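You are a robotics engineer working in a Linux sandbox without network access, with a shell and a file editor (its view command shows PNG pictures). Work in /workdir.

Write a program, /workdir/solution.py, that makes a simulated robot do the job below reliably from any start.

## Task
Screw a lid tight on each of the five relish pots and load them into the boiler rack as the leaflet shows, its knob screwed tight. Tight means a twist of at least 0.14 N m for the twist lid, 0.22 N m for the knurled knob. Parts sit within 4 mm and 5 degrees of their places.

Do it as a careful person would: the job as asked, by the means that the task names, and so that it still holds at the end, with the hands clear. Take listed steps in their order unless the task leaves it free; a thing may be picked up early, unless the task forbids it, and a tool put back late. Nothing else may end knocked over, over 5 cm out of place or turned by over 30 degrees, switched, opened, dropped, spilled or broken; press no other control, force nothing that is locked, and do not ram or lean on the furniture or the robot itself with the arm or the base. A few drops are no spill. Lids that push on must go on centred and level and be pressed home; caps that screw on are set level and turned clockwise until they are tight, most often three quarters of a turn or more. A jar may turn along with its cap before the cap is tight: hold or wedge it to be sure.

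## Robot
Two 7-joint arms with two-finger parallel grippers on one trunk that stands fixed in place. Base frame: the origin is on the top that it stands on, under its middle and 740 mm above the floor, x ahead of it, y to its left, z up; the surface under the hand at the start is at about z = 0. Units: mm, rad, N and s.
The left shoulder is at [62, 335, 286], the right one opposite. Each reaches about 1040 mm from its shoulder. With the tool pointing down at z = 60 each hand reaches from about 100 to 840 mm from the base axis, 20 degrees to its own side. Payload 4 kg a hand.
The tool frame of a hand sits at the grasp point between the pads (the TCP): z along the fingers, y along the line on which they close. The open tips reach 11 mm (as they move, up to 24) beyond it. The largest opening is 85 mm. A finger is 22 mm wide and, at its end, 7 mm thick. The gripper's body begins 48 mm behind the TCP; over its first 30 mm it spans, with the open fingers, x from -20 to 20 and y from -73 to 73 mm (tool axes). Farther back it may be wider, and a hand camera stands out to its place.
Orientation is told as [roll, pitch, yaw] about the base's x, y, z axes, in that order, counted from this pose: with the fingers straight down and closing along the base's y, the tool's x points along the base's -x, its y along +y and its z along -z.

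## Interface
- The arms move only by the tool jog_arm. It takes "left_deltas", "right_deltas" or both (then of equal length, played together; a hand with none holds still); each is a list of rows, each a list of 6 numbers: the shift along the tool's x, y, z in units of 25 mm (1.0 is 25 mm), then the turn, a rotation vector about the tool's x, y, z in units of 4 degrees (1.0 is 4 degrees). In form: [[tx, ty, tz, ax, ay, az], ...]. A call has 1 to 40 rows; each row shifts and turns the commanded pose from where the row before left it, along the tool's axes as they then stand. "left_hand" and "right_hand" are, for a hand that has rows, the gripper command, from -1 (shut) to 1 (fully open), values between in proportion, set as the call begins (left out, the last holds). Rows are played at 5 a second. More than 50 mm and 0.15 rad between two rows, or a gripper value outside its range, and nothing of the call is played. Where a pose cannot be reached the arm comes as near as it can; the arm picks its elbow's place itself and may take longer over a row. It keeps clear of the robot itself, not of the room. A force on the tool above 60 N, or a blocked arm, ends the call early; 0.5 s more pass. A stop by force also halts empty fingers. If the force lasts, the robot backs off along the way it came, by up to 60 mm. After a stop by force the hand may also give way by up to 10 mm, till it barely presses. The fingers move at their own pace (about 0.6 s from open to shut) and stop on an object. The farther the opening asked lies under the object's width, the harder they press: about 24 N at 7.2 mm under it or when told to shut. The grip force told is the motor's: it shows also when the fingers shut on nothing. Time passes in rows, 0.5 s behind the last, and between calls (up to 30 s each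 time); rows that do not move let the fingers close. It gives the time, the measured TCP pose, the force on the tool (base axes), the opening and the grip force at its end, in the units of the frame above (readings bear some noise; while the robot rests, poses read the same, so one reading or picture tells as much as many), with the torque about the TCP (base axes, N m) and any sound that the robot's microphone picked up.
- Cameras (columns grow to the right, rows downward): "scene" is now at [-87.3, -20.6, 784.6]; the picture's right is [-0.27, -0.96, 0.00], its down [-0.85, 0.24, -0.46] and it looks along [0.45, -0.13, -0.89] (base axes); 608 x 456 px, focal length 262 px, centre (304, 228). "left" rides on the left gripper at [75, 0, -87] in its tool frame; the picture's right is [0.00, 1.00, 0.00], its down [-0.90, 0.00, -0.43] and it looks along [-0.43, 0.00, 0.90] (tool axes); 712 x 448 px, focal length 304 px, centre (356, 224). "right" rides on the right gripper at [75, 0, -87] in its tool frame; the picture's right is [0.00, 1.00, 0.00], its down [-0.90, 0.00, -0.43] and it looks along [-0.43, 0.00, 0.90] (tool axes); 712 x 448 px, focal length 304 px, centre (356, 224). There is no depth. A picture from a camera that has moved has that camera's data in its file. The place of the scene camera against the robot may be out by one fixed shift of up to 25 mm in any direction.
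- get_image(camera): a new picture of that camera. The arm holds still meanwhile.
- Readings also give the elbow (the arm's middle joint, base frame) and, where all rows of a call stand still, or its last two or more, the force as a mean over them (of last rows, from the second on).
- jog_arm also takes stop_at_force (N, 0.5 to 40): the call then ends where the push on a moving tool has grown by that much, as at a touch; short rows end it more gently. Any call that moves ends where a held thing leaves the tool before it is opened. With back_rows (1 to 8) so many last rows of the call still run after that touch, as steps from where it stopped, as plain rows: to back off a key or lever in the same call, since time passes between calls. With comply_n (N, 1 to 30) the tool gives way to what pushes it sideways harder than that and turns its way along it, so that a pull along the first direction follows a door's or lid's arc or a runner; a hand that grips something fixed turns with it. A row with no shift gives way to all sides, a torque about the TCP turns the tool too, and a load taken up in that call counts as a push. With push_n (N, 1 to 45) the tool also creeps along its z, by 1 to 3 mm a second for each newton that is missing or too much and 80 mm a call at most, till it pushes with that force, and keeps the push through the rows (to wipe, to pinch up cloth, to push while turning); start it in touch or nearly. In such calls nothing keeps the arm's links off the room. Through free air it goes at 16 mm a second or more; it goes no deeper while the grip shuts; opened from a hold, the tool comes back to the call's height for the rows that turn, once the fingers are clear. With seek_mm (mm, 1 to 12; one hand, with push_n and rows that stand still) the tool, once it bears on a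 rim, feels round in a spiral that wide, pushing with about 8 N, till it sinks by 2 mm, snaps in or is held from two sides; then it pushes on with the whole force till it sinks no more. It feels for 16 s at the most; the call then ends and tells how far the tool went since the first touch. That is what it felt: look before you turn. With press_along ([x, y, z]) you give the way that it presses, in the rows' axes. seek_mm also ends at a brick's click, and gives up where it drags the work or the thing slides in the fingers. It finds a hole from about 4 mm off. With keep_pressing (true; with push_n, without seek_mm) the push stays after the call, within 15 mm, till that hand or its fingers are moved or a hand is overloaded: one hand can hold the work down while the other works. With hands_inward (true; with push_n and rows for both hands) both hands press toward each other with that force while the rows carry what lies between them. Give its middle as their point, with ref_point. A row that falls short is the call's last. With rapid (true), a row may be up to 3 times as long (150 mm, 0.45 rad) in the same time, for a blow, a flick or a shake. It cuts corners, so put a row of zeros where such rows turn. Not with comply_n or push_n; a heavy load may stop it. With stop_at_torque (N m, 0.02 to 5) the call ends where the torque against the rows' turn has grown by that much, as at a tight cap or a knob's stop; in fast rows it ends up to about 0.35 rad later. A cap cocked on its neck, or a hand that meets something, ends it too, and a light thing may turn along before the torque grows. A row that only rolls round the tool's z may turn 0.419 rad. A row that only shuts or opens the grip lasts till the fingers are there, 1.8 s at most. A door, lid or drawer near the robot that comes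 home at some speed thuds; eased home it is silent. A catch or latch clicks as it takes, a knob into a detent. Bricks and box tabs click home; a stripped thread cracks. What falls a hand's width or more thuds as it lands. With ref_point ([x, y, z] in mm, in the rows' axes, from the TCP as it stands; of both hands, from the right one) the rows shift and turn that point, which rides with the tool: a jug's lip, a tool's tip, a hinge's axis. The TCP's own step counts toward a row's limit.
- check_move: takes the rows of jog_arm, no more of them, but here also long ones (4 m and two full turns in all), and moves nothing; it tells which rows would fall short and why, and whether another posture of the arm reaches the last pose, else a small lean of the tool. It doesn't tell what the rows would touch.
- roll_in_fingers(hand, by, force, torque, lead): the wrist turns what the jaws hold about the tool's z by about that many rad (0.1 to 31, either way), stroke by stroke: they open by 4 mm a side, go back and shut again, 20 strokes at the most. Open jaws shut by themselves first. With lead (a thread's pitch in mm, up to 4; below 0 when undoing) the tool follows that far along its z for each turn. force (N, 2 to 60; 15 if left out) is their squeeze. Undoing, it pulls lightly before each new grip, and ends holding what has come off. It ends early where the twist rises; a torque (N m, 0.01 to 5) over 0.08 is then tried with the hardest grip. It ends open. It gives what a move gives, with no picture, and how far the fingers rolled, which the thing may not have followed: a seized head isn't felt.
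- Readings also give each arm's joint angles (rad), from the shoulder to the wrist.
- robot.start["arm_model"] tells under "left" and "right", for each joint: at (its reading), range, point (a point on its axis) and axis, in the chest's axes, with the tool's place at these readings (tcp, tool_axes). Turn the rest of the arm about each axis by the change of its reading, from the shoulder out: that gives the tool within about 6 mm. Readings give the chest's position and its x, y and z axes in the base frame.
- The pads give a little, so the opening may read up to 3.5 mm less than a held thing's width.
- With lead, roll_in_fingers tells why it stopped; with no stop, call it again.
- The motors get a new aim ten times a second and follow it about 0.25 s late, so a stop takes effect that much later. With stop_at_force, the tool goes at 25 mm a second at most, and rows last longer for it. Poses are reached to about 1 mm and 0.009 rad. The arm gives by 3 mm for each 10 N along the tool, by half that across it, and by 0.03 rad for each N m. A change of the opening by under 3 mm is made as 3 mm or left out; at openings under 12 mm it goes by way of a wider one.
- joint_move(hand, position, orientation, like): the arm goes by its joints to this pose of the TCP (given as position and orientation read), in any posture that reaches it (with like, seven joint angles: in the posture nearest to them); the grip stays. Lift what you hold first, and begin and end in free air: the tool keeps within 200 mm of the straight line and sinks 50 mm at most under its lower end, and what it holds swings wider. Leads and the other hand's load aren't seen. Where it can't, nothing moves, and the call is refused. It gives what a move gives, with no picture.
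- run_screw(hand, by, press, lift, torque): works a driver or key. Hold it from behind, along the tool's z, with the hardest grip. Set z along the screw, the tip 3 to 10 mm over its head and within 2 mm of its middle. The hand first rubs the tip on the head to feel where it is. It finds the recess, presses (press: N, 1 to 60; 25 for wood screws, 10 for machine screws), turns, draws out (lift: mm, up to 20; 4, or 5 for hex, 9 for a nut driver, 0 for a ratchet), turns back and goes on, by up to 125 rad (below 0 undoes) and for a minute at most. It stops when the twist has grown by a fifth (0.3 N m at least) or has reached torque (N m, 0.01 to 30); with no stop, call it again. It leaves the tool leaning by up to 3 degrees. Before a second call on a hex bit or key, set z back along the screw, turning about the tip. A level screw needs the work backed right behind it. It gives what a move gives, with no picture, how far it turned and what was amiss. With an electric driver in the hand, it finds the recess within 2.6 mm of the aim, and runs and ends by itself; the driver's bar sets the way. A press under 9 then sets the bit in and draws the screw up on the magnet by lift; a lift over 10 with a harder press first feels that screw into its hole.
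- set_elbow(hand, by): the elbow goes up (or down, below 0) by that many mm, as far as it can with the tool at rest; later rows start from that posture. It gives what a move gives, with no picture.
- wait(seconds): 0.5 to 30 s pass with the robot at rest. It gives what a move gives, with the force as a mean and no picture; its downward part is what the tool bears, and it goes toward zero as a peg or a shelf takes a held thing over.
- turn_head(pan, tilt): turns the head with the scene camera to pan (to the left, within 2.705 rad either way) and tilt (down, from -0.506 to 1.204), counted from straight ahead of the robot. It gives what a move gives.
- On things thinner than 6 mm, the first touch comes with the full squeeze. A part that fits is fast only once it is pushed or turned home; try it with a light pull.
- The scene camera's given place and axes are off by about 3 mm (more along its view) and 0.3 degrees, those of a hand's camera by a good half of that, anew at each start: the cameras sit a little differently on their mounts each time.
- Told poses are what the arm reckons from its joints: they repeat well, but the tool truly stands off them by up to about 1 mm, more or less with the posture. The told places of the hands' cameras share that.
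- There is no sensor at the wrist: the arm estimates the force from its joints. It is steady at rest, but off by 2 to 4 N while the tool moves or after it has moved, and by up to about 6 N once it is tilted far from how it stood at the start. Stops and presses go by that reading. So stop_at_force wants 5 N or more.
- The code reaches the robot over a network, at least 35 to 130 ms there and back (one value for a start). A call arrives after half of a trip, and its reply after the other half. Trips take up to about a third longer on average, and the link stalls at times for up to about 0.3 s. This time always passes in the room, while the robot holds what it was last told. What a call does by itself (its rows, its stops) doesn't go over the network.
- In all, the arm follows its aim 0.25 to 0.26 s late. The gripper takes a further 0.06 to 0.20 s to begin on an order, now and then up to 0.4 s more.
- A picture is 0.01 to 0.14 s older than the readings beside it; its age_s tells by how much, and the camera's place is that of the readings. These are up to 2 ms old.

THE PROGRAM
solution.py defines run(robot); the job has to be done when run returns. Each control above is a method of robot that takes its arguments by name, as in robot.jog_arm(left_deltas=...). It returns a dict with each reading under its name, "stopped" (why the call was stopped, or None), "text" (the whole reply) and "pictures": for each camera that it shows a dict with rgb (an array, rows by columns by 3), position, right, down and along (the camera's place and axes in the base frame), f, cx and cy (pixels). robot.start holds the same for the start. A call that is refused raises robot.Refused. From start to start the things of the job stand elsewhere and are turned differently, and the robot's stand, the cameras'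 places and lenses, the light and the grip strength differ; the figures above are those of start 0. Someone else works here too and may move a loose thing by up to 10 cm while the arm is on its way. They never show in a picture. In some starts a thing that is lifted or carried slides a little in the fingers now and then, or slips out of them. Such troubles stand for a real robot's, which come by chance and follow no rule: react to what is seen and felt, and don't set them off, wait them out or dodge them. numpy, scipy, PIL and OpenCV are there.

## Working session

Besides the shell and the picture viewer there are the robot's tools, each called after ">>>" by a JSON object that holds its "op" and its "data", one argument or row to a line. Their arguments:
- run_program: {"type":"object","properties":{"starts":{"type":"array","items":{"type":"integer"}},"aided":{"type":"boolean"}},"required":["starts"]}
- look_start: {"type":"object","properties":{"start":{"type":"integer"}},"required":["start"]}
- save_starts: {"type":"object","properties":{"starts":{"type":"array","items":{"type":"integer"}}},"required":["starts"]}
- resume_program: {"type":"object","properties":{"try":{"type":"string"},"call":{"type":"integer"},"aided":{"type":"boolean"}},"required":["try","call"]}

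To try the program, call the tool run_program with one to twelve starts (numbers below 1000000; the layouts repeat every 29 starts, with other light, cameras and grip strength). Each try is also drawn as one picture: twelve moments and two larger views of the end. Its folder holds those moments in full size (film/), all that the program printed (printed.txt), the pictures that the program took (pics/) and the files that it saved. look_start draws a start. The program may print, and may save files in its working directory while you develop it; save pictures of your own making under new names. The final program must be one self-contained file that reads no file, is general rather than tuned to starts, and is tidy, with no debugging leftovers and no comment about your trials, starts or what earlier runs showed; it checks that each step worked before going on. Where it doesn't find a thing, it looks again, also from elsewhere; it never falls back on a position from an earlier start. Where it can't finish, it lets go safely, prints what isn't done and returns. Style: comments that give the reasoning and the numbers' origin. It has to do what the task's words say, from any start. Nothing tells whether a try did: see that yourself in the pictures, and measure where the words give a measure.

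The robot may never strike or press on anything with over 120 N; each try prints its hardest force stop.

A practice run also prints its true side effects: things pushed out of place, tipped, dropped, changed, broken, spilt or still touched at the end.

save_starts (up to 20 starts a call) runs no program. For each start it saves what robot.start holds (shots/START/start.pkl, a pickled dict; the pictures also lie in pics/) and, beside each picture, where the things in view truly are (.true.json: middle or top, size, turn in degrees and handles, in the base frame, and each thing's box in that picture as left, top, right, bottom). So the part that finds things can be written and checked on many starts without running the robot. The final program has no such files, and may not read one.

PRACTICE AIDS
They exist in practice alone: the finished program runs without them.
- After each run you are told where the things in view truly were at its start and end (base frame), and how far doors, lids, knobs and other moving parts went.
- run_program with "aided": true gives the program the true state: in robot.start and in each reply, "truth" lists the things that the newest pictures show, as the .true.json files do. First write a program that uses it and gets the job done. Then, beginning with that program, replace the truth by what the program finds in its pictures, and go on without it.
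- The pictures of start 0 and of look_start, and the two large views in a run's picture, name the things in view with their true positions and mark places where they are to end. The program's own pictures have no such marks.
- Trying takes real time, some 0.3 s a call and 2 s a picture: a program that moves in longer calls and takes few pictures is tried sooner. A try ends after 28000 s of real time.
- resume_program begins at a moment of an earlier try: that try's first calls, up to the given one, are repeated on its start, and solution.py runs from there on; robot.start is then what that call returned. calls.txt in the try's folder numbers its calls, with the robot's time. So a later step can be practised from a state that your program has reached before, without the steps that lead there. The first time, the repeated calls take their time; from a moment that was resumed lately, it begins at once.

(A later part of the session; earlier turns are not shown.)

View /workdir/runs/075_start296/film.png

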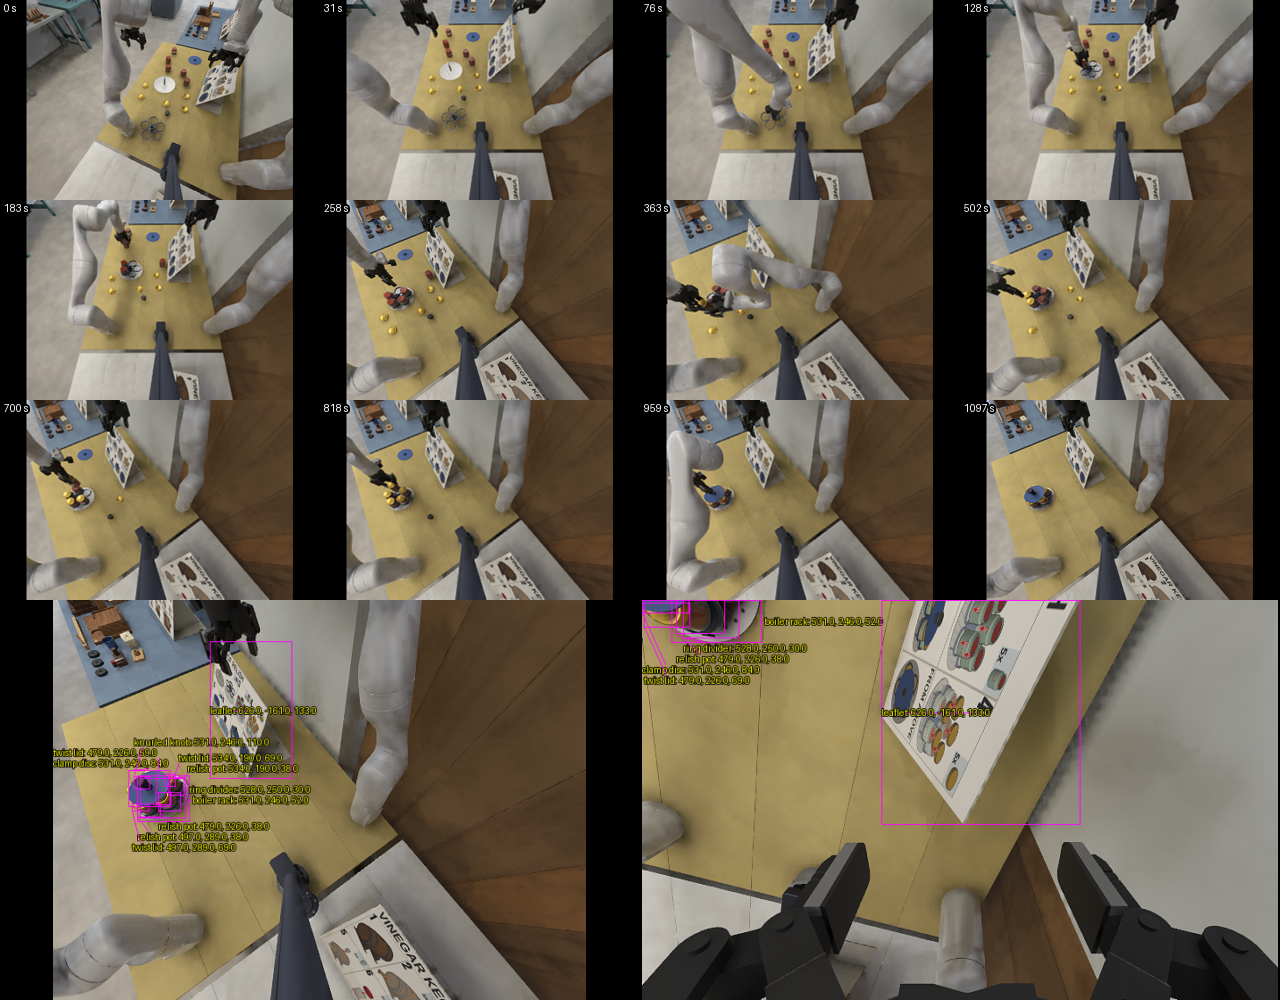

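```bash
cd /workdir && cat > dev/final075.py <<'E'
import numpy as np
# rack x,y,yaw ; divider yaw ; lids (= pots) ; disc ; knob   -- copied from the tool's true end state
D={295:((262,-22,-89),-17,[(306,14),(245,-74),(242,32),(207,-22),(308,-53)],(261,-21),(262,-22)),
296:((531,246,2),-142,[(534,190),(585,231),(497,289),(562,292),(479,226)],(531,246),(531,246)),
297:((338,-141,-84),-86,[(381,-104),(387,-170),(283,-144),(325,-194),(316,-88)],(338,-141),(338,-141)),
298:((204,7,-2),-147,[(151,-9),(258,-11),(240,52),(203,-48),(173,53)],(204,8),(204,7)),
299:((336,80,92),93,[(288,110),(393,82),(356,27),(293,45),(350,134)],(336,81),(336,80)),
300:((499,-189,17),-54,[(516,-243),(455,-221),(518,-135),(556,-190),(456,-156)],(500,-189),(499,-189)),
301:((265,-97,-89),126,[(210,-97),(247,-43),(248,-149),(311,-64),(310,-131)],(265,-97),(265,-97)),
302:((221,-128,159),-128,[(174,-159),(177,-94),(242,-75),(237,-182),(278,-130)],(221,-128),(221,-128)),
303:((328,16,-96),49,[(316,71),(306,-34),(377,44),(370,-20),(272,22)],(328,17),(328,16)),
304:((430,50,180),107,[(484,66),(379,67),(398,5),(463,3),(432,105)],(430,50),(430,50)),
305:((300,80,-90),-162,[(346,46),(345,112),(245,79),(282,26),(285,132)],(300,79),(300,80)),
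306:((470,-50,0),-144,[(437,-4),(504,-6),(525,-68),(471,-106),(419,-67)],(470,-50),(470,-50))}
for s,(R,v,L,d,k) in D.items():
    seats=np.array([[R[0]+56*np.cos(a),R[1]+56*np.sin(a)] for a in np.radians(R[2]-90+72*np.arange(5))])
    print(s,'divider',(v-R[2]+36)%72-36,'deg; pots',[round(float(np.linalg.norm(seats-np.array(l),axis=1).min()),1) for l in L],
      'disc',round(float(np.hypot(d[0]-R[0],d[1]-R[1])),1),'knob',round(float(np.hypot(k[0]-R[0],k[1]-R[1])),1))
E
python dev/final075.py; head -5 runs/075_start300/calls.txt | cut -c1-300; tail -30 runs/075_start300/calls.txt | cut -c1-220
```

```text
295 divider 0 deg; pots [2.4, 1.7, 2.1, 1.4, 1.1] disc 1.4 knob 0.0
296 divider 0 deg; pots [1.0, 0.5, 1.2, 0.5, 1.1] disc 0.0 knob 0.0
297 divider -2 deg; pots [1.5, 1.1, 2.9, 2.2, 2.0] disc 0.0 knob 0.0
298 divider -1 deg; pots [1.0, 1.8, 1.8, 1.4, 0.5] disc 1.0 knob 0.0
299 divider 1 deg; pots [2.1, 1.0, 0.9, 1.2, 1.4] disc 1.0 knob 0.0
300 divider 1 deg; pots [0.8, 1.9, 1.3, 1.0, 1.9] disc 1.0 knob 0.0
301 divider -1 deg; pots [1.4, 1.1, 1.7, 1.5, 2.1] disc 0.0 knob 0.0
302 divider 1 deg; pots [0.5, 1.3, 1.2, 1.5, 1.4] disc 0.0 knob 0.0
303 divider 1 deg; pots [0.4, 1.4, 0.5, 1.5, 0.3] disc 1.0 knob 0.0
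304 divider -1 deg; pots [1.5, 2.3, 1.0, 1.7, 2.2] disc 0.0 knob 0.0
305 divider 0 deg; pots [1.3, 1.0, 1.4, 1.0, 2.6] disc 1.0 knob 0.0
306 divider 0 deg; pots [0.7, 1.7, 1.9, 1.0, 2.3] disc 0.0 knob 0.0
1 1.2 s jog_arm
2 2.4 s jog_arm
3 9.9 s joint_move
4 17.7 s joint_move
5 19.1 s turn_head
701 1185.3 s jog_arm
702 1189.0 s jog_arm
703 1191.6 s set_elbow
704 1193.0 s jog_arm
705 1194.2 s jog_arm
706 1199.3 s jog_arm
707 1200.5 s jog_arm
708 1204.2 s jog_arm
709 1206.7 s set_elbow
710 1208.1 s jog_arm
711 1209.5 s jog_arm
712 1214.6 s jog_arm
713 1216.2 s jog_arm
714 1220.0 s jog_arm
715 1222.8 s set_elbow
716 1224.1 s jog_arm
717 1226.2 s jog_arm
718 1229.9 s jog_arm
719 1231.3 s jog_arm
720 1232.7 s jog_arm
721 1234.9 s jog_arm
722 1237.4 s set_elbow
723 1238.8 s jog_arm
724 1240.1 s jog_arm
725 1241.0 s jog_arm
726 1242.4 s jog_arm
727 1243.7 s jog_arm
728 1245.3 s jog_arm
729 1245.6 s check_move
730 1251.2 s jog_arm
```

```bash
cd /workdir && sed -n 1230,1660p solution.py
```

```text
                rows, stray = (6, 35) if self.room.from_wall(arm.shoulder) < 200 else (len(poses), 90)
                for first in range(0, len(poses), rows):
                    arm.follow(poses[first:first + rows])
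                    arm.lift_elbow(stray)
                if np.linalg.norm(arm.at - goal.at) > 4:
                    arm.go(goal)
                return
            shunned.append(way)
        raise Trouble(f"no clear way for the {arm.name} arm")

    def other(self, arm):
        return self.arms[arm is self.arms[0]]

    def park(self, arm):
        if np.linalg.norm(arm.at - self.parking[arm].at) > 10:
            self.untangle(arm)
            self.take_way(arm, self.parking[arm])

    @staticmethod
    def aloft(arm, outward, distance=380.0, lean=0.0):
        """A pose high over the leaflet, so many degrees to the arm's own side."""
        azimuth = arm.side * radians(outward)
        return Pose(arm.shoulder + distance * heading(azimuth), azimuth, lean).level(400)

    # ------------------------------------------------------------------ finding things

    def look(self, arm):
        """Take a picture with this hand, and check the hold on its load."""
        picture = self.eyes.from_hand(arm)
        if not arm.load:
            return picture
        kind = arm.load.thing.kind
        if abs(arm.width - kind.width) > MISREAD or not self.eyes.measure_load(picture, arm):
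            raise Trouble(f"the {kind.name} has slipped in the fingers")
        # The divider hides little: the rack shows through its rings.
        return picture if kind is DIVIDER else picture.without([hull(arm.carried())])

    def look_at_rack(self, arm):
        picture, expected = self.look(arm), self.rack.foot
        if not self.eyes.measure_rack(picture, self.rack):
            raise Trouble("the rack does not show")
        if apart(self.rack.foot, expected) > 12:
            raise Trouble("the rack has been moved")
        return picture

    def begin(self):
        """Find the table, the leaflet and the parts, and true up the hand cameras on the rack."""
        for arm in self.arms:
            # Straight up first, as far as the wrist allows; turned inwards, the hand is then clear of any wall.
            arm.follow(line(arm.pose, arm.pose.level(400), 30))
        for arm in sorted(self.arms, key=lambda arm: arm.side * arm.at[1], reverse=True):
            arm.unwind(self.aloft(arm, -10))
        from_head, from_hands = [self.eyes.from_head(pan) for pan in HEAD_PANS], []
        for arm in self.arms:
            from_hands.append(self.look(arm))
            arm.go(self.aloft(arm, -10, 560, radians(35)))
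            from_hands.append(self.look(arm))
            arm.go(self.aloft(arm, -10))
        self.eyes.map_room(from_head, from_hands)
        for arm in self.arms:
            for outward, distance in ((25, 380), (10, 380), (0, 380), (-10, 400), (-20, 430)):
                self.parking[arm] = self.aloft(arm, outward, distance)
                if self.room.wall_gap(arm, [arm.spheres(self.parking[arm], WIDE_OPEN)]) > 15:
                    break
            self.room.rest(arm, self.parking[arm], WIDE_OPEN)
        self.search({kind: kind.count for kind in KINDS})
        if not self.room.known(RACK):
            raise Trouble("no rack in sight")
        self.rack = self.room.known(RACK)[0]
        for arm in self.arms:
            self.true_up(arm)
        self.surveyed = True

    def views(self):
        """Pictures of the table from one place after another."""
        if self.surveyed:
            yield from map(self.eyes.from_head, HEAD_PANS)
        for (distance, lean), outward, arm in product(((420, 0), (600, 25), (280, 0), (760, 45)),
                                                      (-40, 30, -10, -75), self.arms):
            pose = self.aloft(arm, outward, distance, radians(lean)).level(330)
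            if self.room.gap(arm, [pose], WIDE_OPEN) > 10 and self.room.way(arm, pose):
                self.travel(arm, pose)
                yield self.look(arm)

    def search(self, wanted):
        """Look round until so many loose parts of each kind are known."""
        views = self.views()
        while any(len(self.room.known(kind)) < count for kind, count in wanted.items()):
            picture = next(views, None)
            if not picture:
                self.eyes.refuted = []
                return
            self.eyes.update(picture)

    def true_up(self, arm):
        """Look at the rack from two opposite sides: the camera's own error changes sign between them."""
        pictures = []
        for _ in range(6):
            pose = Pose(self.rack.foot + UP * 175, arm.azimuth(self.rack.foot) + radians(80 if pictures else -80))
            if self.room.gap(arm, [pose], WIDE_OPEN) < 10:
                return
            self.travel(arm, pose)
            picture = self.look(arm)
            self.eyes.update(picture)
            if not self.eyes.measure_rack(picture, self.rack) or apart(self.rack.foot, pose.at) > 12:
                pictures = []
            elif pictures:
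                return self.eyes.calibrate(arm, [*pictures, picture], self.rack)
            else:
                pictures = [picture]
        raise Trouble("could not measure the rack")

    # ------------------------------------------------------------------ picking up and putting down

    def room_at(self, arm, thing, pose):
        """The least gap as the open fingers come up to the thing along their own line."""
        return self.room.gap(arm, pose.approach(), thing.kind.width + SPARE, ignore=[thing])

    def grasp(self, arm, thing, foot, lean):
        """The best grasp with this lean on the thing at that place, or None."""
        grasps = []
        for twist in range(-105, 106, 15):
            pose = holding(thing.kind, foot, arm.azimuth(foot) + radians(twist), lean)
            if arm.joints(pose):
                gap = min(self.room_at(arm, thing, pose),
                          self.room.gap(arm, [pose.back(LOOK_BACK)], WIDE_OPEN, ignore=[thing]) - 4)
                # Room beyond 14 mm is no gain; twist, lean and a long reach all cost accuracy.
                cost = abs(twist) * (0.04 + 0.1 * abs(lean)) + 15 * abs(lean) + 0.01 * apart(foot, arm.shoulder)
                if gap > 2:
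                    grasps.append(Grasp(arm, pose, min(gap, 14) - cost - 20 * arm.winds(pose)))
        for grasp in sorted(grasps, key=lambda grasp: -grasp.merit):
            load, lifted = Load(thing, grasp.pose.axes.T @ (foot - grasp.pose.at), lean, 0.0), grasp.pose.raised(LIFT)
            if arm.joints(lifted) and any(True for _ in self.room.exits(arm, lifted, thing.kind.width, load)):
                return grasp
        return None

    def plan(self, thing, serves):
        """The thing, a grasp for it, and a stopover if that hand cannot take it straight in; or None.

        serves(arm, lean) tells whether a hand that holds it so can put it into the rack.
        """
        def key(grasp):
            return thing, grasp.arm, grasp.pose.lean

        def direct(grasp):
            return bool(abs(grasp.pose.lean) < RACK_LEAN and serves(grasp.arm, grasp.pose.lean))

        def worth(grasp):
            return grasp.merit + 40 * direct(grasp) + 2 * (grasp.arm is self.working) - 5 * self.tried[key(grasp)]

        grasps = []
        for arm in self.arms:
            found = (self.grasp(arm, thing, thing.foot, lean) for lean in LEANS)
            grasps += islice(filter(None, found), 3)
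        takers = [arm for arm in self.arms if serves(arm, 0.0)]
        for grasp in sorted(grasps, key=worth, reverse=True):
            if not self.room.way(grasp.arm, grasp.pose.back(LOOK_BACK)):
                continue
            stopover = None if direct(grasp) else self.resting_place(thing, grasp.arm, grasp.pose.lean, takers)
            if stopover or serves(grasp.arm, grasp.pose.lean):
                self.tried[key(grasp)] += 1
                return thing, grasp, stopover
        return None

    def resting_place(self, thing, arm, lean, takers):
        """A free place and yaw where this hand can set the thing down and one of the takers take it."""
        def cost(entry):
            place, space = entry
            cramp = arm.cramp(Pose(place, arm.azimuth(place), max(lean, 0.0)))
            return apart(place, thing.foot) + apart(place, self.rack.foot) - 4 * min(space, 60) + 3 * cramp

        def well_in_reach(taker, place):
            return 300 < apart(place, taker.shoulder) < 650

        for place, _ in sorted(self.room.free_places(thing), key=cost):
            if any(well_in_reach(taker, place) for taker in takers):
                giving = self.grasp(arm, thing, place, lean)
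                if giving and any(self.grasp(taker, thing, place, 0.0) for taker in takers):
                    return place, giving.pose.yaw
        return None

    def fetch(self, kind, serves):
        """Get a thing of that kind into a hand that can put it into the rack; returns that hand."""
        near = self.rack.foot
        for _ in range(8):
            self.search({kind: 1})
            things = sorted(self.room.known(kind), key=lambda thing: apart(thing.foot, near))
            plan = next(filter(None, (self.plan(thing, serves) for thing in things)), None)
            if not plan:
                break
            thing, grasp, stopover = plan
            if not self.pick(grasp, thing):
                near = thing.foot
            elif stopover:
                self.put_down(grasp.arm, *stopover)
                near = stopover[0]
            else:
                return grasp.arm
        # They may be likenesses seen from afar, or lie another way up: the next try looks anew.
        self.refute(things)
        self.lost = kind if kind in SHAPES else None
        raise Trouble(f"no {kind.name} {'can be brought to the rack' if things else 'is in sight'}")

    def refute(self, things):
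        self.room.loose = [thing for thing in self.room.loose if thing not in things]
        self.eyes.refuted += things

    def pick(self, grasp, thing):
        """Look, grasp and lift. False if the thing was not where it was thought to be."""
        arm, kind, expected = grasp.arm, thing.kind, thing.foot
        arm.opening = WIDE_OPEN
        self.travel(arm, grasp.pose.back(LOOK_BACK))
        picture = self.look(arm)
        self.eyes.update(picture)
        if apart(thing.foot, expected) > 20:
            return False
        if thing not in self.room.loose or not self.eyes.measure(picture, thing):
            self.refute([thing])
            return False
        pose = holding(kind, thing.foot, grasp.pose.yaw, grasp.pose.lean)
        if self.room_at(arm, thing, pose) < 1:
            return False
        # One more look with the tips just over it, since someone may have moved it meanwhile.
        arm.opening = kind.width + SPARE
        short = min((kind.height - kind.tips + 14) / cos(pose.lean), 60)
        arm.go(pose.back(LOOK_BACK - 30), pose.back(short), within=0.8)
        if not (self.eyes.confirm(self.look(arm), thing) and self.take_hold(arm, thing, pose)):
            arm.opening = kind.width + SPARE
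            arm.follow([arm.pose] * 2)
            arm.go(pose.back(90))
            return False
        self.room.loose.remove(thing)
        arm.go(pose.raised(LIFT), step=6)
        return True

    @staticmethod
    def take_hold(arm, thing, pose):
        """Feel the way to the grasp and shut the fingers; False if they meet something or miss the thing."""
        # The force estimate jumps now and then, so a touch counts only if it comes again.
        if arm.feel(pose, 3.5) and arm.feel(pose):
            return False
        arm.grip(0)
        if abs(arm.width - thing.kind.width) > MISREAD:
            return False
        # The pads have drawn it to the middle between them.
        arm.load = Load(thing, arm.axes.T @ (thing.foot - arm.at) * [1, 0, 1], pose.lean, thing.angle - pose.yaw)
        return True

    def put_down(self, arm, place, yaw):
        """Set the load on the table. A part that may not be upright stays lost until it is examined."""
        low = arm.pose_for(place + UP * (LIFT + 5), yaw)
        # After a mishap the load may hang lower than is thought, by as much as a pot under a lid.
        high = low.raised(POT.height)
        self.travel(arm, high if self.troubled and self.room.gap(arm, [high], arm.width) > 5 else low)
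        if not self.lost:
            self.eyes.measure_load(self.eyes.from_hand(arm), arm)
        for _ in range(3):
            if not arm.feel(arm.pose_for(place - UP * 4, yaw)) or arm.load_foot()[2] < 3:
                break
        thing = self.let_go(arm, SPARE)
        thing.foot[2], thing.blur = 0.0, 3.0
        if not self.lost:
            self.room.loose.append(thing)
        arm.go(arm.pose.back(90))

    def put_aside(self, arm):
        place = self.resting_place(arm.load.thing, arm, arm.load.lean, self.arms)
        if not place:
            raise Trouble(f"no free place for the {arm.load.thing.kind.name}")
        self.put_down(arm, *place)

    @staticmethod
    def let_go(arm, spare):
        thing, arm.load = arm.carried(), None
        arm.grip(thing.kind.width + spare)
        return thing

    # ------------------------------------------------------------------ putting things into the rack

    def reaches(self, arm, kind, foot, yaws, lean=0.0):
        """Whether the hand has room to hold a thing at this seat, and over it, in all these yaws."""
        poses = [holding(kind, foot, yaw, lean) for yaw in yaws]
        poses += [pose.level(205) for pose in poses]
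        # The fingers' way between the loaded parts is fixed by the choice of yaws.
        ignore = self.room.loaded + ([] if kind is POT else [self.rack])
        return self.room.gap(arm, poses, kind.width + SPARE / 2, ignore=ignore) > 3

    def on_post(self, z):
        return self.rack.foot + UP * z

    def spoke(self, foot):
        return atan2(foot[1] - self.rack.foot[1], foot[0] - self.rack.foot[0])

    def across_spoke(self, arm, foot, lean=0.0):
        """A yaw in which the hand can hold a pot in the ring at this place, or None.

        Only fingers that close across the ring's spoke fit between the post and the other pots.
        """
        return next((yaw for yaw in arm.yaws(foot, self.spoke(foot), pi) if self.reaches(arm, POT, foot, [yaw], lean)),
                    None)

    @staticmethod
    def rarest(mine, others):
        """Of the seats that this arm can serve, those that the other one cannot go first."""
        if not mine:
            raise Trouble("no seat is in reach")
        return min(mine.items(), key=lambda item: item[0] in others)

    def bring(self, arm, seat, yaw, height, back=None):
        """Carry the load over its seat, and measure the rack and the hold there; returns the picture.

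        A hand that leans forwards stays back, or its load would hide the seat.
        """
        back = max(0.0, 130 * tan(arm.load.lean)) if back is None else back
        over = arm.pose_for(seat, yaw).level(height)
        poses = [over.moved(-share * back * heading(yaw)) for share in (1, 0.7, 0.4, 0)]
        clear = (pose for pose in poses if self.room.gap(arm, [pose], arm.width, arm.load) > 5)
        self.travel(arm, next(clear, over))
        return self.look_at_rack(arm)

    @staticmethod
    def insert(arm, seat, yaw, entry):
        """Lower the load to its seat. entry is the height of its foot where it could first catch."""
        seated, drop = arm.pose_for(seat, yaw), entry - seat[2]
        arm.go(seated.level(arm.at[2]), seated.raised(drop + 7), within=0.6)
        for attempt in range(4):
            if attempt:
                arm.press(8, seek_mm=2 + attempt)
            arm.feel(arm.pose.raised(seat[2] - 3 - arm.load_foot()[2]))
            # The foot's height is known to a mm or two; the more often the seek finds it held, the more is allowed.
            if arm.load_foot()[2] - seat[2] < max(min(drop / 2, 6), 1.2 * attempt):
                return
        # A thread may have caught all the same, and would drag the rest along: a pull after turning will tell.
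        if arm.load.thing.kind not in (LID, KNOB):
            raise Trouble(f"the {arm.load.thing.kind.name} does not go down to its seat")

    def leave(self, arm, seat, spare):
        """Let go of the seated load, draw back and see that it stays; returns it."""
        thing = replace(self.let_go(arm, spare), foot=seat)
        self.room.loaded.append(thing)
        arm.go(arm.pose.level(CLEAR))
        picture = self.look_at_rack(arm)
        if not self.eyes.confirm(picture, thing):
            self.room.loaded.remove(thing)
            raise Trouble(f"the {thing.kind.name} does not show in its place")
        return thing

    def set_divider(self):
        def serves(arm, lean):
            yaws = arm.azimuth(self.rack.foot) + np.array([-FIFTH, 0, FIFTH]) / 2
            return self.reaches(arm, DIVIDER, self.on_post(PLATE_TOP), yaws, lean)

        arm = self.fetch(DIVIDER, serves)
        picture = self.bring(arm, self.on_post(PLATE_TOP), arm.azimuth(self.rack.foot), CLEAR + 5)
        self.eyes.measure_holes(picture, self.rack)
        yaw = arm.yaws(self.rack.foot, self.off_pattern(arm.load.angle), FIFTH)[0]
        # Its hub is 10 mm over its feet, so it meets the stud when they are that far below the tip.
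        self.insert(arm, self.on_post(PLATE_TOP), yaw, entry=STUD_TOP - 10)
        self.divider = self.leave(arm, self.on_post(PLATE_TOP), SPARE)

    def off_pattern(self, angle):
        """The turn from this heading to the nearest one in which the leaflet shows a ring."""
        return wrap(self.rack.angle + RING_TO_HOLES - angle, FIFTH)

    def turn_divider(self):
        """Check the rings' angle and put it right: the round hub may turn in the fingers, and pots jostle them."""
        # The pots may be 4 mm off, of which their play takes 1.5; a degree is one more. The rings may be 5 degrees off.
        for allowed in np.radians([1, 1.5, 2, 2.5, 4]):
            self.eyes.measure_holes(self.look_at_rack(self.working), self.rack)
            miss = self.off_pattern(self.divider.angle)
            if abs(miss) < allowed:
                self.divider.done = True
                return
            arm = self.turn_by_pot(miss) if self.placed(CLOSED_POT) else self.turn_by_hub(miss)
            arm.go(arm.pose.level(CLEAR))
        raise Trouble("the divider's rings do not stand as the leaflet shows")

    def turn_by_hub(self, angle):
        arm = self.working
        pose = holding(DIVIDER, self.divider.foot, arm.pose.yaw, arm.pose.lean)
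        arm.opening = DIVIDER.width + SPARE
        arm.go(pose.level(arm.at[2]), pose.raised(STUD_TOP - DIVIDER.tips), within=0.8)
        if not self.take_hold(arm, self.divider, pose):
            raise Trouble("the fingers have missed the hub")
        arm.load = None
        arm.go(holding(DIVIDER, self.divider.foot + UP, pose.yaw + angle, pose.lean))
        self.divider.angle += angle
        arm.grip(DIVIDER.width + SPARE)
        return arm

    def turn_by_pot(self, angle):
        """The pots bar the way to the hub, so one of them pushes its ring round.

        It goes past its place by its own play, the hub's, and that of the pots that are dragged along, and then back.
        """
        pot = copy(self.placed(CLOSED_POT)[-1])
        arm, pose = self.take_by_lid(pot)
        arm.load, home = None, self.off_pattern(self.spoke(pot.foot))
        for turn in (home + np.sign(angle) * 3 * RING_PLAY / RING_ORBIT, home):
            arm.go(Pose(swung(pose.at, self.rack.foot, turn), pose.yaw + turn), step=2, within=0.8)
        arm.grip(CLOSED_POT.width + SPARE / 2)
        return arm

    def empty_rings(self, arm, lean):
        """The empty rings that the hand can serve, each with a yaw."""
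        yaws = {ring: self.across_spoke(arm, self.divider.ring(ring), lean) for ring in range(POT.count)
                if not self.pot_in(ring)}
        return {ring: yaw for ring, yaw in yaws.items() if yaw is not None}

    def pot_in(self, ring):
        pots = self.placed(POT) + self.placed(CLOSED_POT)
        return next((pot for pot in pots if apart(pot.foot, self.divider.ring(ring)) < POT.radius), None)

    def fetch_pot(self):
        self.fetch(CLOSED_POT if CLOSED_POT in self.eyes.sought else POT, self.empty_rings)

    def seat_pot(self):
        arm = self.working
        ring, yaw = self.rarest(self.empty_rings(arm, arm.load.lean), self.empty_rings(self.other(arm), 0.0))
        self.bring(arm, self.divider.ring(ring), yaw, CLEAR - 28 + arm.load.thing.kind.tips)
        seat = self.divider.ring(ring)
        self.insert(arm, seat, yaw + wrap(self.spoke(seat) - yaw, pi), entry=RING_TOP)
        self.leave(arm, seat, SPARE / 2)
        # After the last pot nothing more will jostle the rings, so their angle is due for another check.
        self.divider.done = sum(pot.done for pot in self.placed(CLOSED_POT)) < POT.count

    # ------------------------------------------------------------------ the lids

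    def strokes(self, arm):
        """The open pots that the hand can serve, each with the first and last yaw of a stroke.
```

```bash
cd /workdir && sed -n 1660,2068p solution.py
```

```text
        The thread is half a turn long: the stroke takes nearly all of that if there is room.
        It ends with the fingers along or across the spoke, where they can open between the lids.
        """
        found = {}
        for pot, stroke in product(self.placed(POT), np.radians([170, 125, 80])):
            foot = pot.foot + UP * (LID_HOME - PLATE_TOP)
            for middle in arm.yaws(foot, self.spoke(foot) + stroke / 2, pi / 2, radians(135) - stroke / 2):
                yaws = np.linspace(middle + stroke / 2, middle - stroke / 2, 8)
                if pot not in found and self.reaches(arm, LID, foot, yaws):
                    found[pot] = yaws[0], yaws[-1]
        return found

    def set_lid(self):
        self.eyes.sought = KINDS   # all the pots are in the rack
        arm = self.fetch(LID, lambda arm, lean: not lean and self.strokes(arm))
        pot, (first, last) = self.rarest(self.strokes(arm), self.strokes(self.other(arm)))
        # The pot has play in its ring, so the lid is aimed at the pot itself.
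        if not self.eyes.measure(self.bring(arm, pot.foot, first, CLEAR + 20), pot, reach=4):
            raise Trouble("the open pot does not show in its ring")
        self.insert(arm, pot.foot + UP * (LID_STARTS - PLATE_TOP), first, entry=PLATE_TOP + POT.height)
        arm.press(6)
        high = arm.at[2]
        arm.spin(first - last, radians(8), push_n=6)
        # The thread draws the lid down by 3 mm in half a turn. One that is cocked on the neck catches late
        # or never: it is turned back, so that it comes off without the pot.
        if high - arm.at[2] < 0.55 * (LID_STARTS - LID_HOME) * (first - last) / pi:
            arm.spin(last - first, radians(8), push_n=6)
            raise Trouble("the lid's thread has not taken")
        arm.ease()
        arm.load, pot.kind = None, CLOSED_POT
        arm.grip(LID.width + SPARE / 2)
        arm.go(arm.pose.level(CLEAR))

    def meetings(self, arm):
        """Where this hand can hold out a closed pot: the pot's foot, its first pose, and the other hand's.

        The other hand points straight away from its shoulder, which keeps its wrist untwisted.
        """
        helper = self.other(arm)
        for distance, inward in product((665, 710, 755), (62, 70, 54, 46, 38, 30)):
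            yaw = -helper.side * radians(inward)
            foot = (helper.shoulder + distance * heading(yaw)) * [1, 1, 0] + UP * 160
            stroke = [holding(CLOSED_POT, foot, yaw + side * LID_STROKE / 2, 0.0) for side in (1, -1)]
            if (all(abs(pose.yaw - arm.azimuth(foot)) < radians(130) for pose in stroke)
                    and self.room.gap(arm, stroke, WIDE_OPEN) > 10):
                yield foot, stroke[0], Pose(foot + UP * 22, yaw, radians(85)).back(6)

    def take_by_lid(self, pot):
        """Grip a closed pot in its ring; returns the hand and its pose."""
        for arm in (self.working, self.other(self.working)):
            yaw = self.across_spoke(arm, pot.foot)
            if yaw is not None and any(self.meetings(arm)):
                break
        else:
            raise Trouble("no hand can take the closed pot")
        arm.opening = CLOSED_POT.width + SPARE / 2
        self.travel(arm, holding(CLOSED_POT, pot.foot, yaw, 0.0).level(CLEAR + 5))
        if not self.eyes.measure(self.look_at_rack(arm), pot, reach=4):
            self.lost = LID
            raise Trouble("the lid does not show on its pot")
        pose = holding(CLOSED_POT, pot.foot, yaw, 0.0)
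        arm.go(pose.level(arm.at[2]), pose.raised(24), within=0.8)
        if not self.take_hold(arm, pot, pose):
            raise Trouble("the fingers have missed the lid")
        return arm, pose

    def lift_out(self):
        """In its ring a pot spins at about 0.1 N m, and no second hand has room there: lift it by its lid."""
        pot = next(pot for pot in self.placed(CLOSED_POT) if not pot.done)
        arm, pose = self.take_by_lid(pot)
        self.room.loaded.remove(pot)
        arm.go(pose.raised(40), step=8)
        arm.go(pose.level(CLEAR + 30))

    def tighten_lid(self):
        """Hold the pot with the other hand, and twist the lid until that hand feels that it is tight."""
        arm, helper = self.working, self.other(self.working)
        foot, first, hold = next(self.meetings(arm))
        self.travel(arm, first)
        self.look(arm)
        arm.go(arm.pose_for(foot, first.yaw), within=0.8)
        self.room.rest(arm, arm.pose, CLOSED_POT.width, arm.load)
        helper.opening = WIDE_OPEN
        try:
            self.take_way(helper, hold.back(85))
            try:
                helper.go(hold, step=12, within=1.0)
                self.twist_lid(arm, helper)
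            finally:
                helper.grip(WIDE_OPEN)
                helper.go(helper.pose.back(85))
            self.park(helper)
        except Trouble:
            self.park(helper)
            raise
        finally:
            self.room.rest(arm, self.parking[arm], WIDE_OPEN)

    @staticmethod
    def twist_lid(arm, helper):
        """Hold the pot and turn the lid in small steps until it is tight.

        0.14 N m are asked for, but the mean of the two arms' readings may be off by 0.3, so only
        0.6 leave no doubt. A weak grip slips before that, at 0.35 N m or more. That shows in the
        opening, which grows by most of a mm as the pads climb over one of the lid's ridges.
        """
        start, slack = arm.pose, arm.twist - helper.twist
        helper.grip(0)
        if helper.width < POT.width / 2:
            # The lid has come up alone. It is set down from the fingertips' height.
            arm.load = Load(Thing(LID, arm.at), np.array([0, 0, tip_reach(LID.width) + 3]), 0.0, 0.0)
            raise Trouble("the lid's thread has not taken")
        if abs(helper.width - POT.width) > MISREAD:
            raise Trouble("the second hand has no hold on the pot")
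        felt = 0.0
        for _ in range(5):
            narrowest = arm.width
            for _ in range(20):
                # At the thread's end the twist grows by up to 0.2 N m a degree, so 3 degrees are a safe step.
                if arm.spin(LID_STROKE / 20, radians(4)) or arm.width < narrowest - 1.5:
                    break
                felt, narrowest = max(felt, (arm.twist - helper.twist - slack) / 2), min(narrowest, arm.width)
                if felt > (0.3 if arm.width > narrowest + 0.5 else 0.6):
                    arm.load.thing.done = True
                    return
            arm.grip(CLOSED_POT.width + SPARE / 2)
            arm.go(start)
            arm.grip(0)
        raise Trouble("the lid does not get tight")

    # ------------------------------------------------------------------ the disc and the knob

    def set_disc(self):
        def serves(arm, lean):
            return self.reaches(arm, DISC, self.on_post(POST_TOP), [arm.azimuth(self.rack.foot)], lean)

        arm = self.fetch(DISC, serves)
        yaw = arm.azimuth(self.rack.foot)
        # The disc leaves the camera a band of 15 degrees; from this far back the band crosses the stud.
        self.bring(arm, self.rack.foot, yaw, 260, back=95 + 200 * tan(arm.load.lean))
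        self.insert(arm, self.on_post(POST_TOP), yaw, entry=STUD_TOP)
        self.leave(arm, self.on_post(POST_TOP), SPARE)

    def set_knob(self):
        def serves(arm, lean):
            yaws = arm.azimuth(self.rack.foot) + np.linspace(-KNOB_STROKE, KNOB_STROKE, 7) / 2
            return not lean and self.reaches(arm, KNOB, self.on_post(KNOB_HOME), yaws)

        arm = self.fetch(KNOB, serves)
        yaw = arm.azimuth(self.rack.foot) + KNOB_STROKE / 2
        self.bring(arm, self.rack.foot, yaw, CLEAR + 10)
        self.insert(arm, self.on_post(KNOB_STARTS), yaw, entry=STUD_TOP)
        arm.press(5)
        arm.spin(KNOB_STROKE, radians(8), push_n=5)
        arm.ease()
        self.pull_at_knob(arm)
        if arm.load:
            raise Trouble("the knob's thread has not taken")

    def pull_at_knob(self, arm):
        """If its thread has taken, the rack's 21 N hold the hand back, time and again: then let go of it."""
        lifted, knob = arm.pose.raised(10), arm.carried()
        if arm.feel(lifted) and arm.feel(lifted):
            self.let_go(arm, 12)
            self.room.loaded.append(replace(knob, foot=knob.foot * [1, 1, 0] + UP * (KNOB_STARTS - KNOB_PITCH / 2)))

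    def tighten_knob(self):
        """Stroke by stroke until the twist rises. Past that point it grows by 0.05 N m a degree.

        The torque's reading jumps while the arm moves, so a stop alone proves nothing. The knob is
        tight when a stroke gets nowhere and the reading drops by well over the 0.22 N m that are
        asked for as the resting hand lets go.
        """
        arm, knob = self.working, self.placed(KNOB)[0]
        for _ in range(18):
            flats = (arm.azimuth(knob.foot) + KNOB_STROKE / 2 + 0.1 - arm.pose.yaw) // (pi / 4)
            start = holding(KNOB, knob.foot, arm.pose.yaw + flats * pi / 4, 0.0)
            if flats:
                arm.spin(arm.pose.yaw - start.yaw, radians(20))
            arm.lift_elbow(90)
            arm.go(start.level(arm.at[2]), start)
            arm.grip(0)
            if abs(arm.width - KNOB.width) > MISREAD:
                raise Trouble("the fingers have missed the knob")
            stroke = start.yaw - arm.azimuth(knob.foot) + KNOB_STROKE / 2
            if arm.spin(stroke, radians(10), stop_at_torque=0.3):
                arm.spin(radians(5), radians(1.5))
            held, turned = arm.twist, start.yaw - arm.pose.yaw
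            arm.grip(KNOB.width + 12)
            if turned < radians(45) and held - arm.twist > 0.35:
                knob.done = True
                return arm.go(arm.pose.level(CLEAR + 15))
            knob.foot[2] = max(knob.foot[2] - KNOB_PITCH * turned / (2 * pi), KNOB_HOME)
        raise Trouble("the knob does not get tight")

    # ------------------------------------------------------------------ when a step fails

    def recover(self):
        """Raise the hand, set down what it holds, and see anew what is where."""
        arm = self.working
        if arm.load and arm.load.thing.kind is KNOB and apart(arm.load_foot(), self.rack.foot) < 10:
            self.pull_at_knob(arm)
        kind = arm.load.thing.kind if arm.load else None
        if kind is CLOSED_POT:
            self.eyes.sought = (RACK, DISC, DIVIDER, POT, CLOSED_POT, LID, KNOB)
        if kind and arm.width < kind.width - 8:
            arm.load = None
        # A lid or the knob may have turned over even in the fingers.
        if kind in (LID, KNOB) or (kind in POTS and not arm.load):
            self.lost = self.lost or kind
        if not arm.load and not arm.opening:
            arm.grip(arm.width + SPARE / 2)
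        if arm.at[2] < CLEAR - 5:
            # Leaning far, the wrist would meet its stop on the way up; only a load has to keep the lean.
            arm.go(replace(arm.pose, lean=min(arm.pose.lean, pi if arm.load else radians(40))).level(CLEAR))
        if arm.load:
            # Only a closed pot that is still held well goes on as it is.
            if (kind is not CLOSED_POT or self.lost or arm.load.lean
                    or not self.eyes.measure_load(self.eyes.from_hand(arm), arm)):
                self.put_aside(arm)
        elif self.surveyed and not self.lost and not self.placed(KNOB):
            arm.grip(WIDE_OPEN)
            self.eyes.update(self.look(arm))
        if self.divider and not self.placed(DISC) and not arm.load:
            self.take_stock()
        self.troubled = False

    def take_stock(self):
        """See what is in the rack: a pot may have stayed behind without its lid, or a lid fallen onto a pot."""
        arm = min(self.arms, key=lambda arm: abs(apart(arm.shoulder, self.rack.foot) - 450))
        self.travel(arm, Pose(self.rack.foot, arm.azimuth(self.rack.foot)).level(CLEAR + 15))
        picture = self.look_at_rack(arm)
        if self.lost in POTS:
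            return   # one that has jammed in its ring could pass for seated from this one side
        for ring, kind in product(range(POT.count), POTS):
            known, seen = self.pot_in(ring), Thing(kind, self.divider.ring(ring))
            if (not known or known.kind is not kind) and self.eyes.measure(picture, seen, reach=4):
                self.room.loaded = [thing for thing in self.room.loaded if thing is not known] + [seen]
        disc = Thing(DISC, self.on_post(POST_TOP))
        if self.eyes.confirm(picture, disc):
            self.room.loaded.append(disc)

    def retrieve(self):
        """Find the part that is lost, and turn it until it stands upright on the table."""
        kind = self.lost
        alike = POTS if kind in POTS else (LID, CLOSED_POT) if kind is LID else (KNOB,)
        for _ in range(6):
            if sum(thing.kind in alike for thing in self.room.loose + self.room.loaded) >= kind.count:
                break
            fallen = self.find_fallen(kind)
            if not fallen:
                self.lost = None
                raise Trouble(f"the {kind.name} is nowhere to be seen")
            seats = [self.divider.ring(ring) for ring in range(POT.count) if kind in POTS and not self.pot_in(ring)]
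            seat = next((seat for seat in seats if apart(seat, fallen.middle) < 15), None)
            if seat is not None and fallen.middle[2] < RING_TOP + 13 and fallen.axis[2] > 0:
                self.room.loaded.append(Thing(kind, seat))   # so near a ring and so low, it can only be inside
                break
            if fallen.bottom < 8 and abs(fallen.axis[2]) > cos(radians(20)):
                thing = Thing(kind, fallen.middle * [1, 1, 0], blur=3.0)
                if self.feels_upright(thing) if kind is LID else fallen.axis[2] > 0:
                    self.room.loose.append(thing)
                    break
                fallen = Fallen(kind, thing.foot + UP * SHAPES[kind][-1][-1], Rotation.from_euler("x", pi))
            elif kind is LID and fallen.axis[2] < 0:
                # Its silhouette does not tell its sides apart, so it is laid flat by the shorter turn.
                fallen.turn *= Rotation.from_euler("x", pi)
            self.turn_up(fallen)
        else:
            raise Trouble(f"the {kind.name} does not come to stand upright")
        self.lost = None

    def find_fallen(self, kind):
        """Examine each patch of the part's colour, beginning with those near the hand that last held it."""
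        last, examined = self.working.at, []
        self.working.grip(WIDE_OPEN)
        for picture in chain([self.look(self.working)], self.views()):
            for place in sorted(self.eyes.patches(picture, kind), key=lambda place: apart(place, last)):
                if all(apart(place, other) > 25 for other in examined):
                    examined.append(place)
                    pictures = self.look_round(place)
                    if len(pictures) > 1 and (fallen := self.eyes.fit_fallen(pictures, kind, place)):
                        return fallen
        return None

    def look_round(self, place):
        """Three close pictures of this place, from sides as far apart as the arms can get."""
        def merit(stand):
            arm, pose = stand
            distances = [np.linalg.norm(pose.at + pose.axes @ CAMERA - picture.position) for picture in pictures]
            return min(distances, default=0) + 100 * (arm is self.working) - 2 * arm.cramp(pose) - 100 * pose.lean

        # So far ahead of the place and beside it, the camera still has it in view and clear of the fingers.
        stands, pictures, offsets = [], [], (70, -50, 30 + 110j, 30 - 110j, -50 + 100j, -50 - 100j)
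        for arm, offset, lean in product(self.arms, offsets, np.radians([0, 25, 45])):
            aim = place + abs(offset) * heading(arm.azimuth(place) + np.angle(offset))
            pose = Pose(aim, arm.azimuth(aim), lean).back(140)
            if self.room.gap(arm, [pose], WIDE_OPEN) > 10:
                stands.append((arm, pose))
        while stands and len(pictures) < 3:
            (arm, pose), *stands = sorted(stands, key=merit, reverse=True)
            arm.opening = WIDE_OPEN
            if self.room.way(arm, pose):
                self.travel(arm, pose)
                pictures.append(self.look(arm))
        return pictures

    def feels_upright(self, lid):
        """A lid's two sides look much alike, but shut fingers go 9 mm further down into its hollow."""
        def tips_at(z):
            return Pose(lid.foot + UP * (z + PAD_HALF_WIDTH * abs(sin(lean))), yaw, lean).back(tip_reach(0))

        plan = self.plan(lid, lambda arm, lean: True)
        if not plan:
            raise Trouble("no hand gets to the fallen lid")
        arm, yaw, lean = plan[1].arm, plan[1].pose.yaw, plan[1].pose.lean
        self.travel(arm, plan[1].pose.back(LOOK_BACK))
        arm.grip(0)
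        arm.go(tips_at(25), within=0.8)
        if arm.feel(tips_at(4)):
            arm.feel(tips_at(4))
        upright = arm.at[2] > tips_at(7.5).at[2]
        arm.go(tips_at(25), plan[1].pose.back(LOOK_BACK))
        return upright

    def turns(self, fallen):
        """Grasps across the part's level diameter, best first: kind, arm, pose and the lean to set it down with.

        Low over the table the hand can lean from -40 to 65 degrees, and from -50 to 80 with the part
        under it. So one turn leaves an upturned lid some 65 degrees short, from where it falls upright.
        """
        grasps, axis = [], fallen.axis
        twists, leans = np.radians(range(-120, 121, 5)), np.radians(range(-40, 66, 15))
        for (kind, along), arm, twist, lean, depth in product(HOLDS[fallen.kind], self.arms, twists, leans, (10, 5, 0)):
            middle = fallen.middle + along * axis
            yaw = arm.azimuth(middle) + twist
            if abs(axis @ heading(yaw + pi / 2)) < 0.1:
                upright = wrap(lean + atan2(axis @ heading(yaw), axis[2]) - radians(15)) + radians(15)
                last = float(np.clip(upright, radians(-50), radians(80)))
                lowest = middle[2] - depth * cos(lean) - PAD_HALF_WIDTH * abs(sin(lean))
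                pose = Pose(middle, yaw, lean).back(tip_reach(kind.width) - depth).raised(max(0, 3 - lowest))
                cost = (8 * abs(upright - last) + 5 * abs(axis @ pose.axes[:, 1]) + lean ** 2 + last ** 2 / 2
                        + abs(twist) / 3 - depth / 5 + along / 15 + arm.cramp(pose) / 100 + self.tried[kind, arm, lean])
                grasps.append((cost, kind, arm, pose, last))
        for _, kind, arm, pose, last in sorted(grasps, key=lambda grasp: grasp[0]):
            if self.room.gap(arm, pose.approach(), kind.width + 12) > 1 and not arm.winds(pose):
                yield kind, arm, pose, last

    def pinches(self, fallen):
        """The same for a part that lies on its side with no room there: by its ends it is brought into the open."""
        if abs(fallen.axis[2]) > sin(radians(45 if fallen.kind is LID else 20)):
            return
        kind = fallen.kind.on_its_side()
        # Of a lid between the pots only the top can be had, and that perhaps only beside the stud.
        for share, aside, arm in product((0, 0.5, 0.63, 0.75), (0, 10, -10, 18, -18), self.arms):
            for yaw in arm.yaws(fallen.middle, atan2(*fallen.axis[1::-1]) + pi / 2, pi):
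                upwards = np.cross(fallen.axis, heading(yaw))
                tips = fallen.middle + aside * heading(yaw) + share * kind.tips * upwards * np.sign(upwards[2])
                pose = Pose(tips, yaw).back(tip_reach(kind.width))
                # The stud is 3 mm thinner than the post whose radius it is given.
                if self.room.gap(arm, pose.approach(), kind.width + 12) > -1.5:
                    yield kind, arm, pose, 0.0

    def turn_up(self, fallen):
        """Pick the part up, and set it down at a free place as nearly upright as the hand can turn it."""
        for kind, arm, pose, lean in chain(islice(self.turns(fallen), 40), islice(self.pinches(fallen), 10)):
            thing = Thing(kind, fallen.middle)
            if self.room.way(arm, pose.back(90)) and (rest := self.resting_place(thing, arm, lean, self.arms)):
                break
        else:
            raise Trouble(f"no hand can take the fallen {fallen.kind.name}")
        self.tried[kind, arm, pose.lean] += 1
        arm.opening = kind.width + 12
        self.travel(arm, pose.back(90))
        arm.go(pose.back(50), within=0.8)
        if not self.take_hold(arm, thing, pose):
            raise Trouble(f"the fingers have missed the fallen {kind.name}")
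        # Its foot is taken to lie under its middle, as low as the part will reach when it is turned.
        axes = Pose(pose.at, pose.yaw, lean).axes
        turned = Fallen(fallen.kind, 0 * UP, Rotation.from_matrix(axes @ pose.axes.T) * fallen.turn)
        arm.load.offset, arm.load.lean = arm.load.offset + axes.T @ UP * turned.bottom, lean
        arm.go(pose.raised(40), step=8)
        self.put_down(arm, *rest)

    def finish(self):
        """Leave both hands empty and clear of the work."""
        try:
            if self.working.load:
                self.put_aside(self.working)
            for arm in self.parking:
                self.park(arm)
        except Trouble as trouble:
            print(f"drawing back: {trouble}")


def run(robot):
    job, failures = Job(robot), Counter()
    # A step that has failed eight times will not get better; clearing up still comes first.
    while (steps := job.to_do()) and failures[steps[0][0]] < 8:
        name, step = steps[0]
        try:
            step()
        except Trouble as trouble:
            print(f"{name}: {trouble}")
            failures[name] += 1
            job.troubled = True
    job.finish()
    print("Not done: " + ", ".join(name for name, _ in steps) if steps else "The rack is loaded.")
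```

```bash
cd /workdir && wc -l runs/075_*/printed.txt | head -13; for b in 049 053 060 061 072 073 074; do echo "== $b"; for d in runs/${b}_*; do if [ -f $d/log.txt ]; then n=$(grep -c '>>>' $d/log.txt); m=$(grep '>>>' $d/log.txt | head -2 | cut -c1-90 | tr '\n' '|'); else n=$(grep -vc 'rack is loaded' $d/printed.txt); m=$(head -2 $d/printed.txt | cut -c1-90 | tr '\n' '|'); fi; [ "$n" != 0 ] && echo "$(basename $d) $n $m"; done; done | head -70; cmp solution.py runs/075_start300/solution.py && echo same_solution
```

```text
  1 runs/075_start295/printed.txt
  1 runs/075_start296/printed.txt
  1 runs/075_start297/printed.txt
  1 runs/075_start298/printed.txt
  1 runs/075_start299/printed.txt
  1 runs/075_start300/printed.txt
  1 runs/075_start301/printed.txt
  1 runs/075_start302/printed.txt
  1 runs/075_start303/printed.txt
  1 runs/075_start304/printed.txt
  1 runs/075_start305/printed.txt
  1 runs/075_start306/printed.txt
 12 total
== 049
049_start217 2 seating a pot: the left arm stopped in row 8 (left hand): the held thing left the tool; th|retrieving a part: joint_move was refused: it found no way there; nothing moved|
049_start223 10 setting the lids: the lid does not go down to its seat|retrieving a part: the right arm stopped in row 3 (right hand): the force on the tool pass|
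== 053
053_start224 2 >>> lifting a pot to tighten its lid: the right arm stopped in row 5 (right hand): the hel|>>> The rack is loaded.|
053_start225 1 >>> The rack is loaded.|
053_start226 3 >>> lifting a pot to tighten its lid: the left arm stopped in row 5 (left hand): the held |>>> setting the lids: the left arm stopped in row 4 (left hand): the held thing left the t|
053_start227 1 >>> The rack is loaded.|
053_start228 3 >>> seating a pot: the right arm stopped in row 7 (right hand): the held thing left the to|>>> lifting a pot to tighten its lid: the right arm stopped in row 5 (right hand): the hel|
053_start229 1 >>> The rack is loaded.|
053_start230 1 >>> The rack is loaded.|
053_start231 1 >>> The rack is loaded.|
053_start232 1 >>> The rack is loaded.|
053_start233 2 >>> seating a pot: the left arm stopped in row 5 (left hand): the held thing left the tool|>>> The rack is loaded.|
053_start234 1 >>> The rack is loaded.|
053_start235 1 >>> The rack is loaded.|
== 060
060_start236 2 >>> setting the lids: the right arm stopped in row 23 (right hand): the held thing left th|>>> The rack is loaded.|
060_start237 2 >>> setting the divider: the right arm stopped in row 9 (right hand): the held thing left |>>> The rack is loaded.|
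060_start238 5 >>> setting the knob: the knob has slipped in the fingers|>>> setting the knob: the knob has slipped in the fingers|
060_start239 6 >>> finding the parts: the left hand did not get to its aim|>>> finding the parts: the left hand did not get to its aim|
060_start240 2 >>> setting the knob: the knob has slipped in the fingers|>>> The rack is loaded.|
060_start241 1 >>> The rack is loaded.|
060_start242 1 >>> The rack is loaded.|
060_start243 2 >>> tightening a lid: the left arm stopped in row 10 (left hand): the held thing left the |>>> The rack is loaded.|
060_start244 1 >>> The rack is loaded.|
060_start245 1 >>> The rack is loaded.|
060_start246 1 >>> The rack is loaded.|
060_start247 1 >>> The rack is loaded.|
== 061
061_start248 1 >>> The rack is loaded.|
061_start249 1 >>> The rack is loaded.|
061_start250 1 >>> The rack is loaded.|
061_start251 6 >>> lifting a pot to tighten its lid: the lid does not show on its pot|>>> lifting a pot to tighten its lid: the lid does not show on its pot|
061_start252 2 >>> setting the disc: the left arm stopped in row 6 (left hand): the held thing left the t|>>> The rack is loaded.|
061_start253 2 >>> lifting a pot to tighten its lid: the left arm stopped in row 7 (left hand): the held |>>> The rack is loaded.|
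061_start254 3 >>> seating a pot: the left arm stopped in row 5 (left hand): the held thing left the tool|>>> seating a pot: the pot has slipped in the fingers|
061_start255 1 >>> The rack is loaded.|
061_start256 1 >>> The rack is loaded.|
061_start257 10 >>> finding the parts: could not measure the rack|>>> finding the parts: the left arm stopped in row 21 (left hand): the arm was blocked (ha|
061_start258 6 >>> seating a pot: the left arm stopped in row 5 (left hand): the held thing left the tool|>>> lifting a pot to tighten its lid: the right arm stopped in row 7 (right hand): the hel|
061_start259 5 >>> seating a pot: the left arm stopped in row 8 (left hand): the held thing left the tool|>>> lifting a pot to tighten its lid: the lid does not show on its pot|
== 072
072_start257 2 >>> seating a pot: the right arm stopped in row 5 (right hand): the held thing left the to|>>> The rack is loaded.|
072_start260 1 >>> The rack is loaded.|
072_start261 1 >>> The rack is loaded.|
072_start262 4 >>> setting the divider: the right arm stopped in row 5 (right hand): the held thing left |>>> lifting a pot to tighten its lid: the left arm stopped in row 5 (left hand): the held |
072_start263 1 >>> The rack is loaded.|
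072_start264 2 >>> lifting a pot to tighten its lid: the right arm stopped in row 7 (right hand): the hel|>>> The rack is loaded.|
072_start265 1 >>> The rack is loaded.|
072_start266 1 >>> The rack is loaded.|
072_start267 1 >>> The rack is loaded.|
072_start268 5 >>> seating a pot: the right arm stopped in row 5 (right hand): the held thing left the to|>>> lifting a pot to tighten its lid: the right arm stopped in row 5 (right hand): the hel|
072_start269 2 >>> seating a pot: the left arm stopped in row 6 (left hand): the held thing left the tool|>>> The rack is loaded.|
072_start270 2 >>> lifting a pot to tighten its lid: the right arm stopped in row 4 (right hand): the hel|>>> The rack is loaded.|
== 073
073_start271 2 >>> seating a pot: the closed pot does not show in its place|>>> The rack is loaded.|
073_start272 1 >>> The rack is loaded.|
073_start273 1 >>> The rack is loaded.|
073_start274 1 >>> The rack is loaded.|
073_start275 1 >>> The rack is loaded.|
073_start276 2 >>> lifting a pot to tighten its lid: the left arm stopped in row 7 (left hand): the held |>>> The rack is loaded.|
073_start277 1 >>> The rack is loaded.|
073_start278 1 >>> The rack is loaded.|
073_start279 1 >>> The rack is loaded.|
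073_start280 1 >>> The rack is loaded.|
073_start281 1 >>> The rack is loaded.|
073_start282 2 >>> lifting a pot to tighten its lid: the right arm stopped in row 6 (right hand): the hel|>>> The rack is loaded.|
== 074
074_start283 1 >>> The rack is loaded.|
same_solution
```

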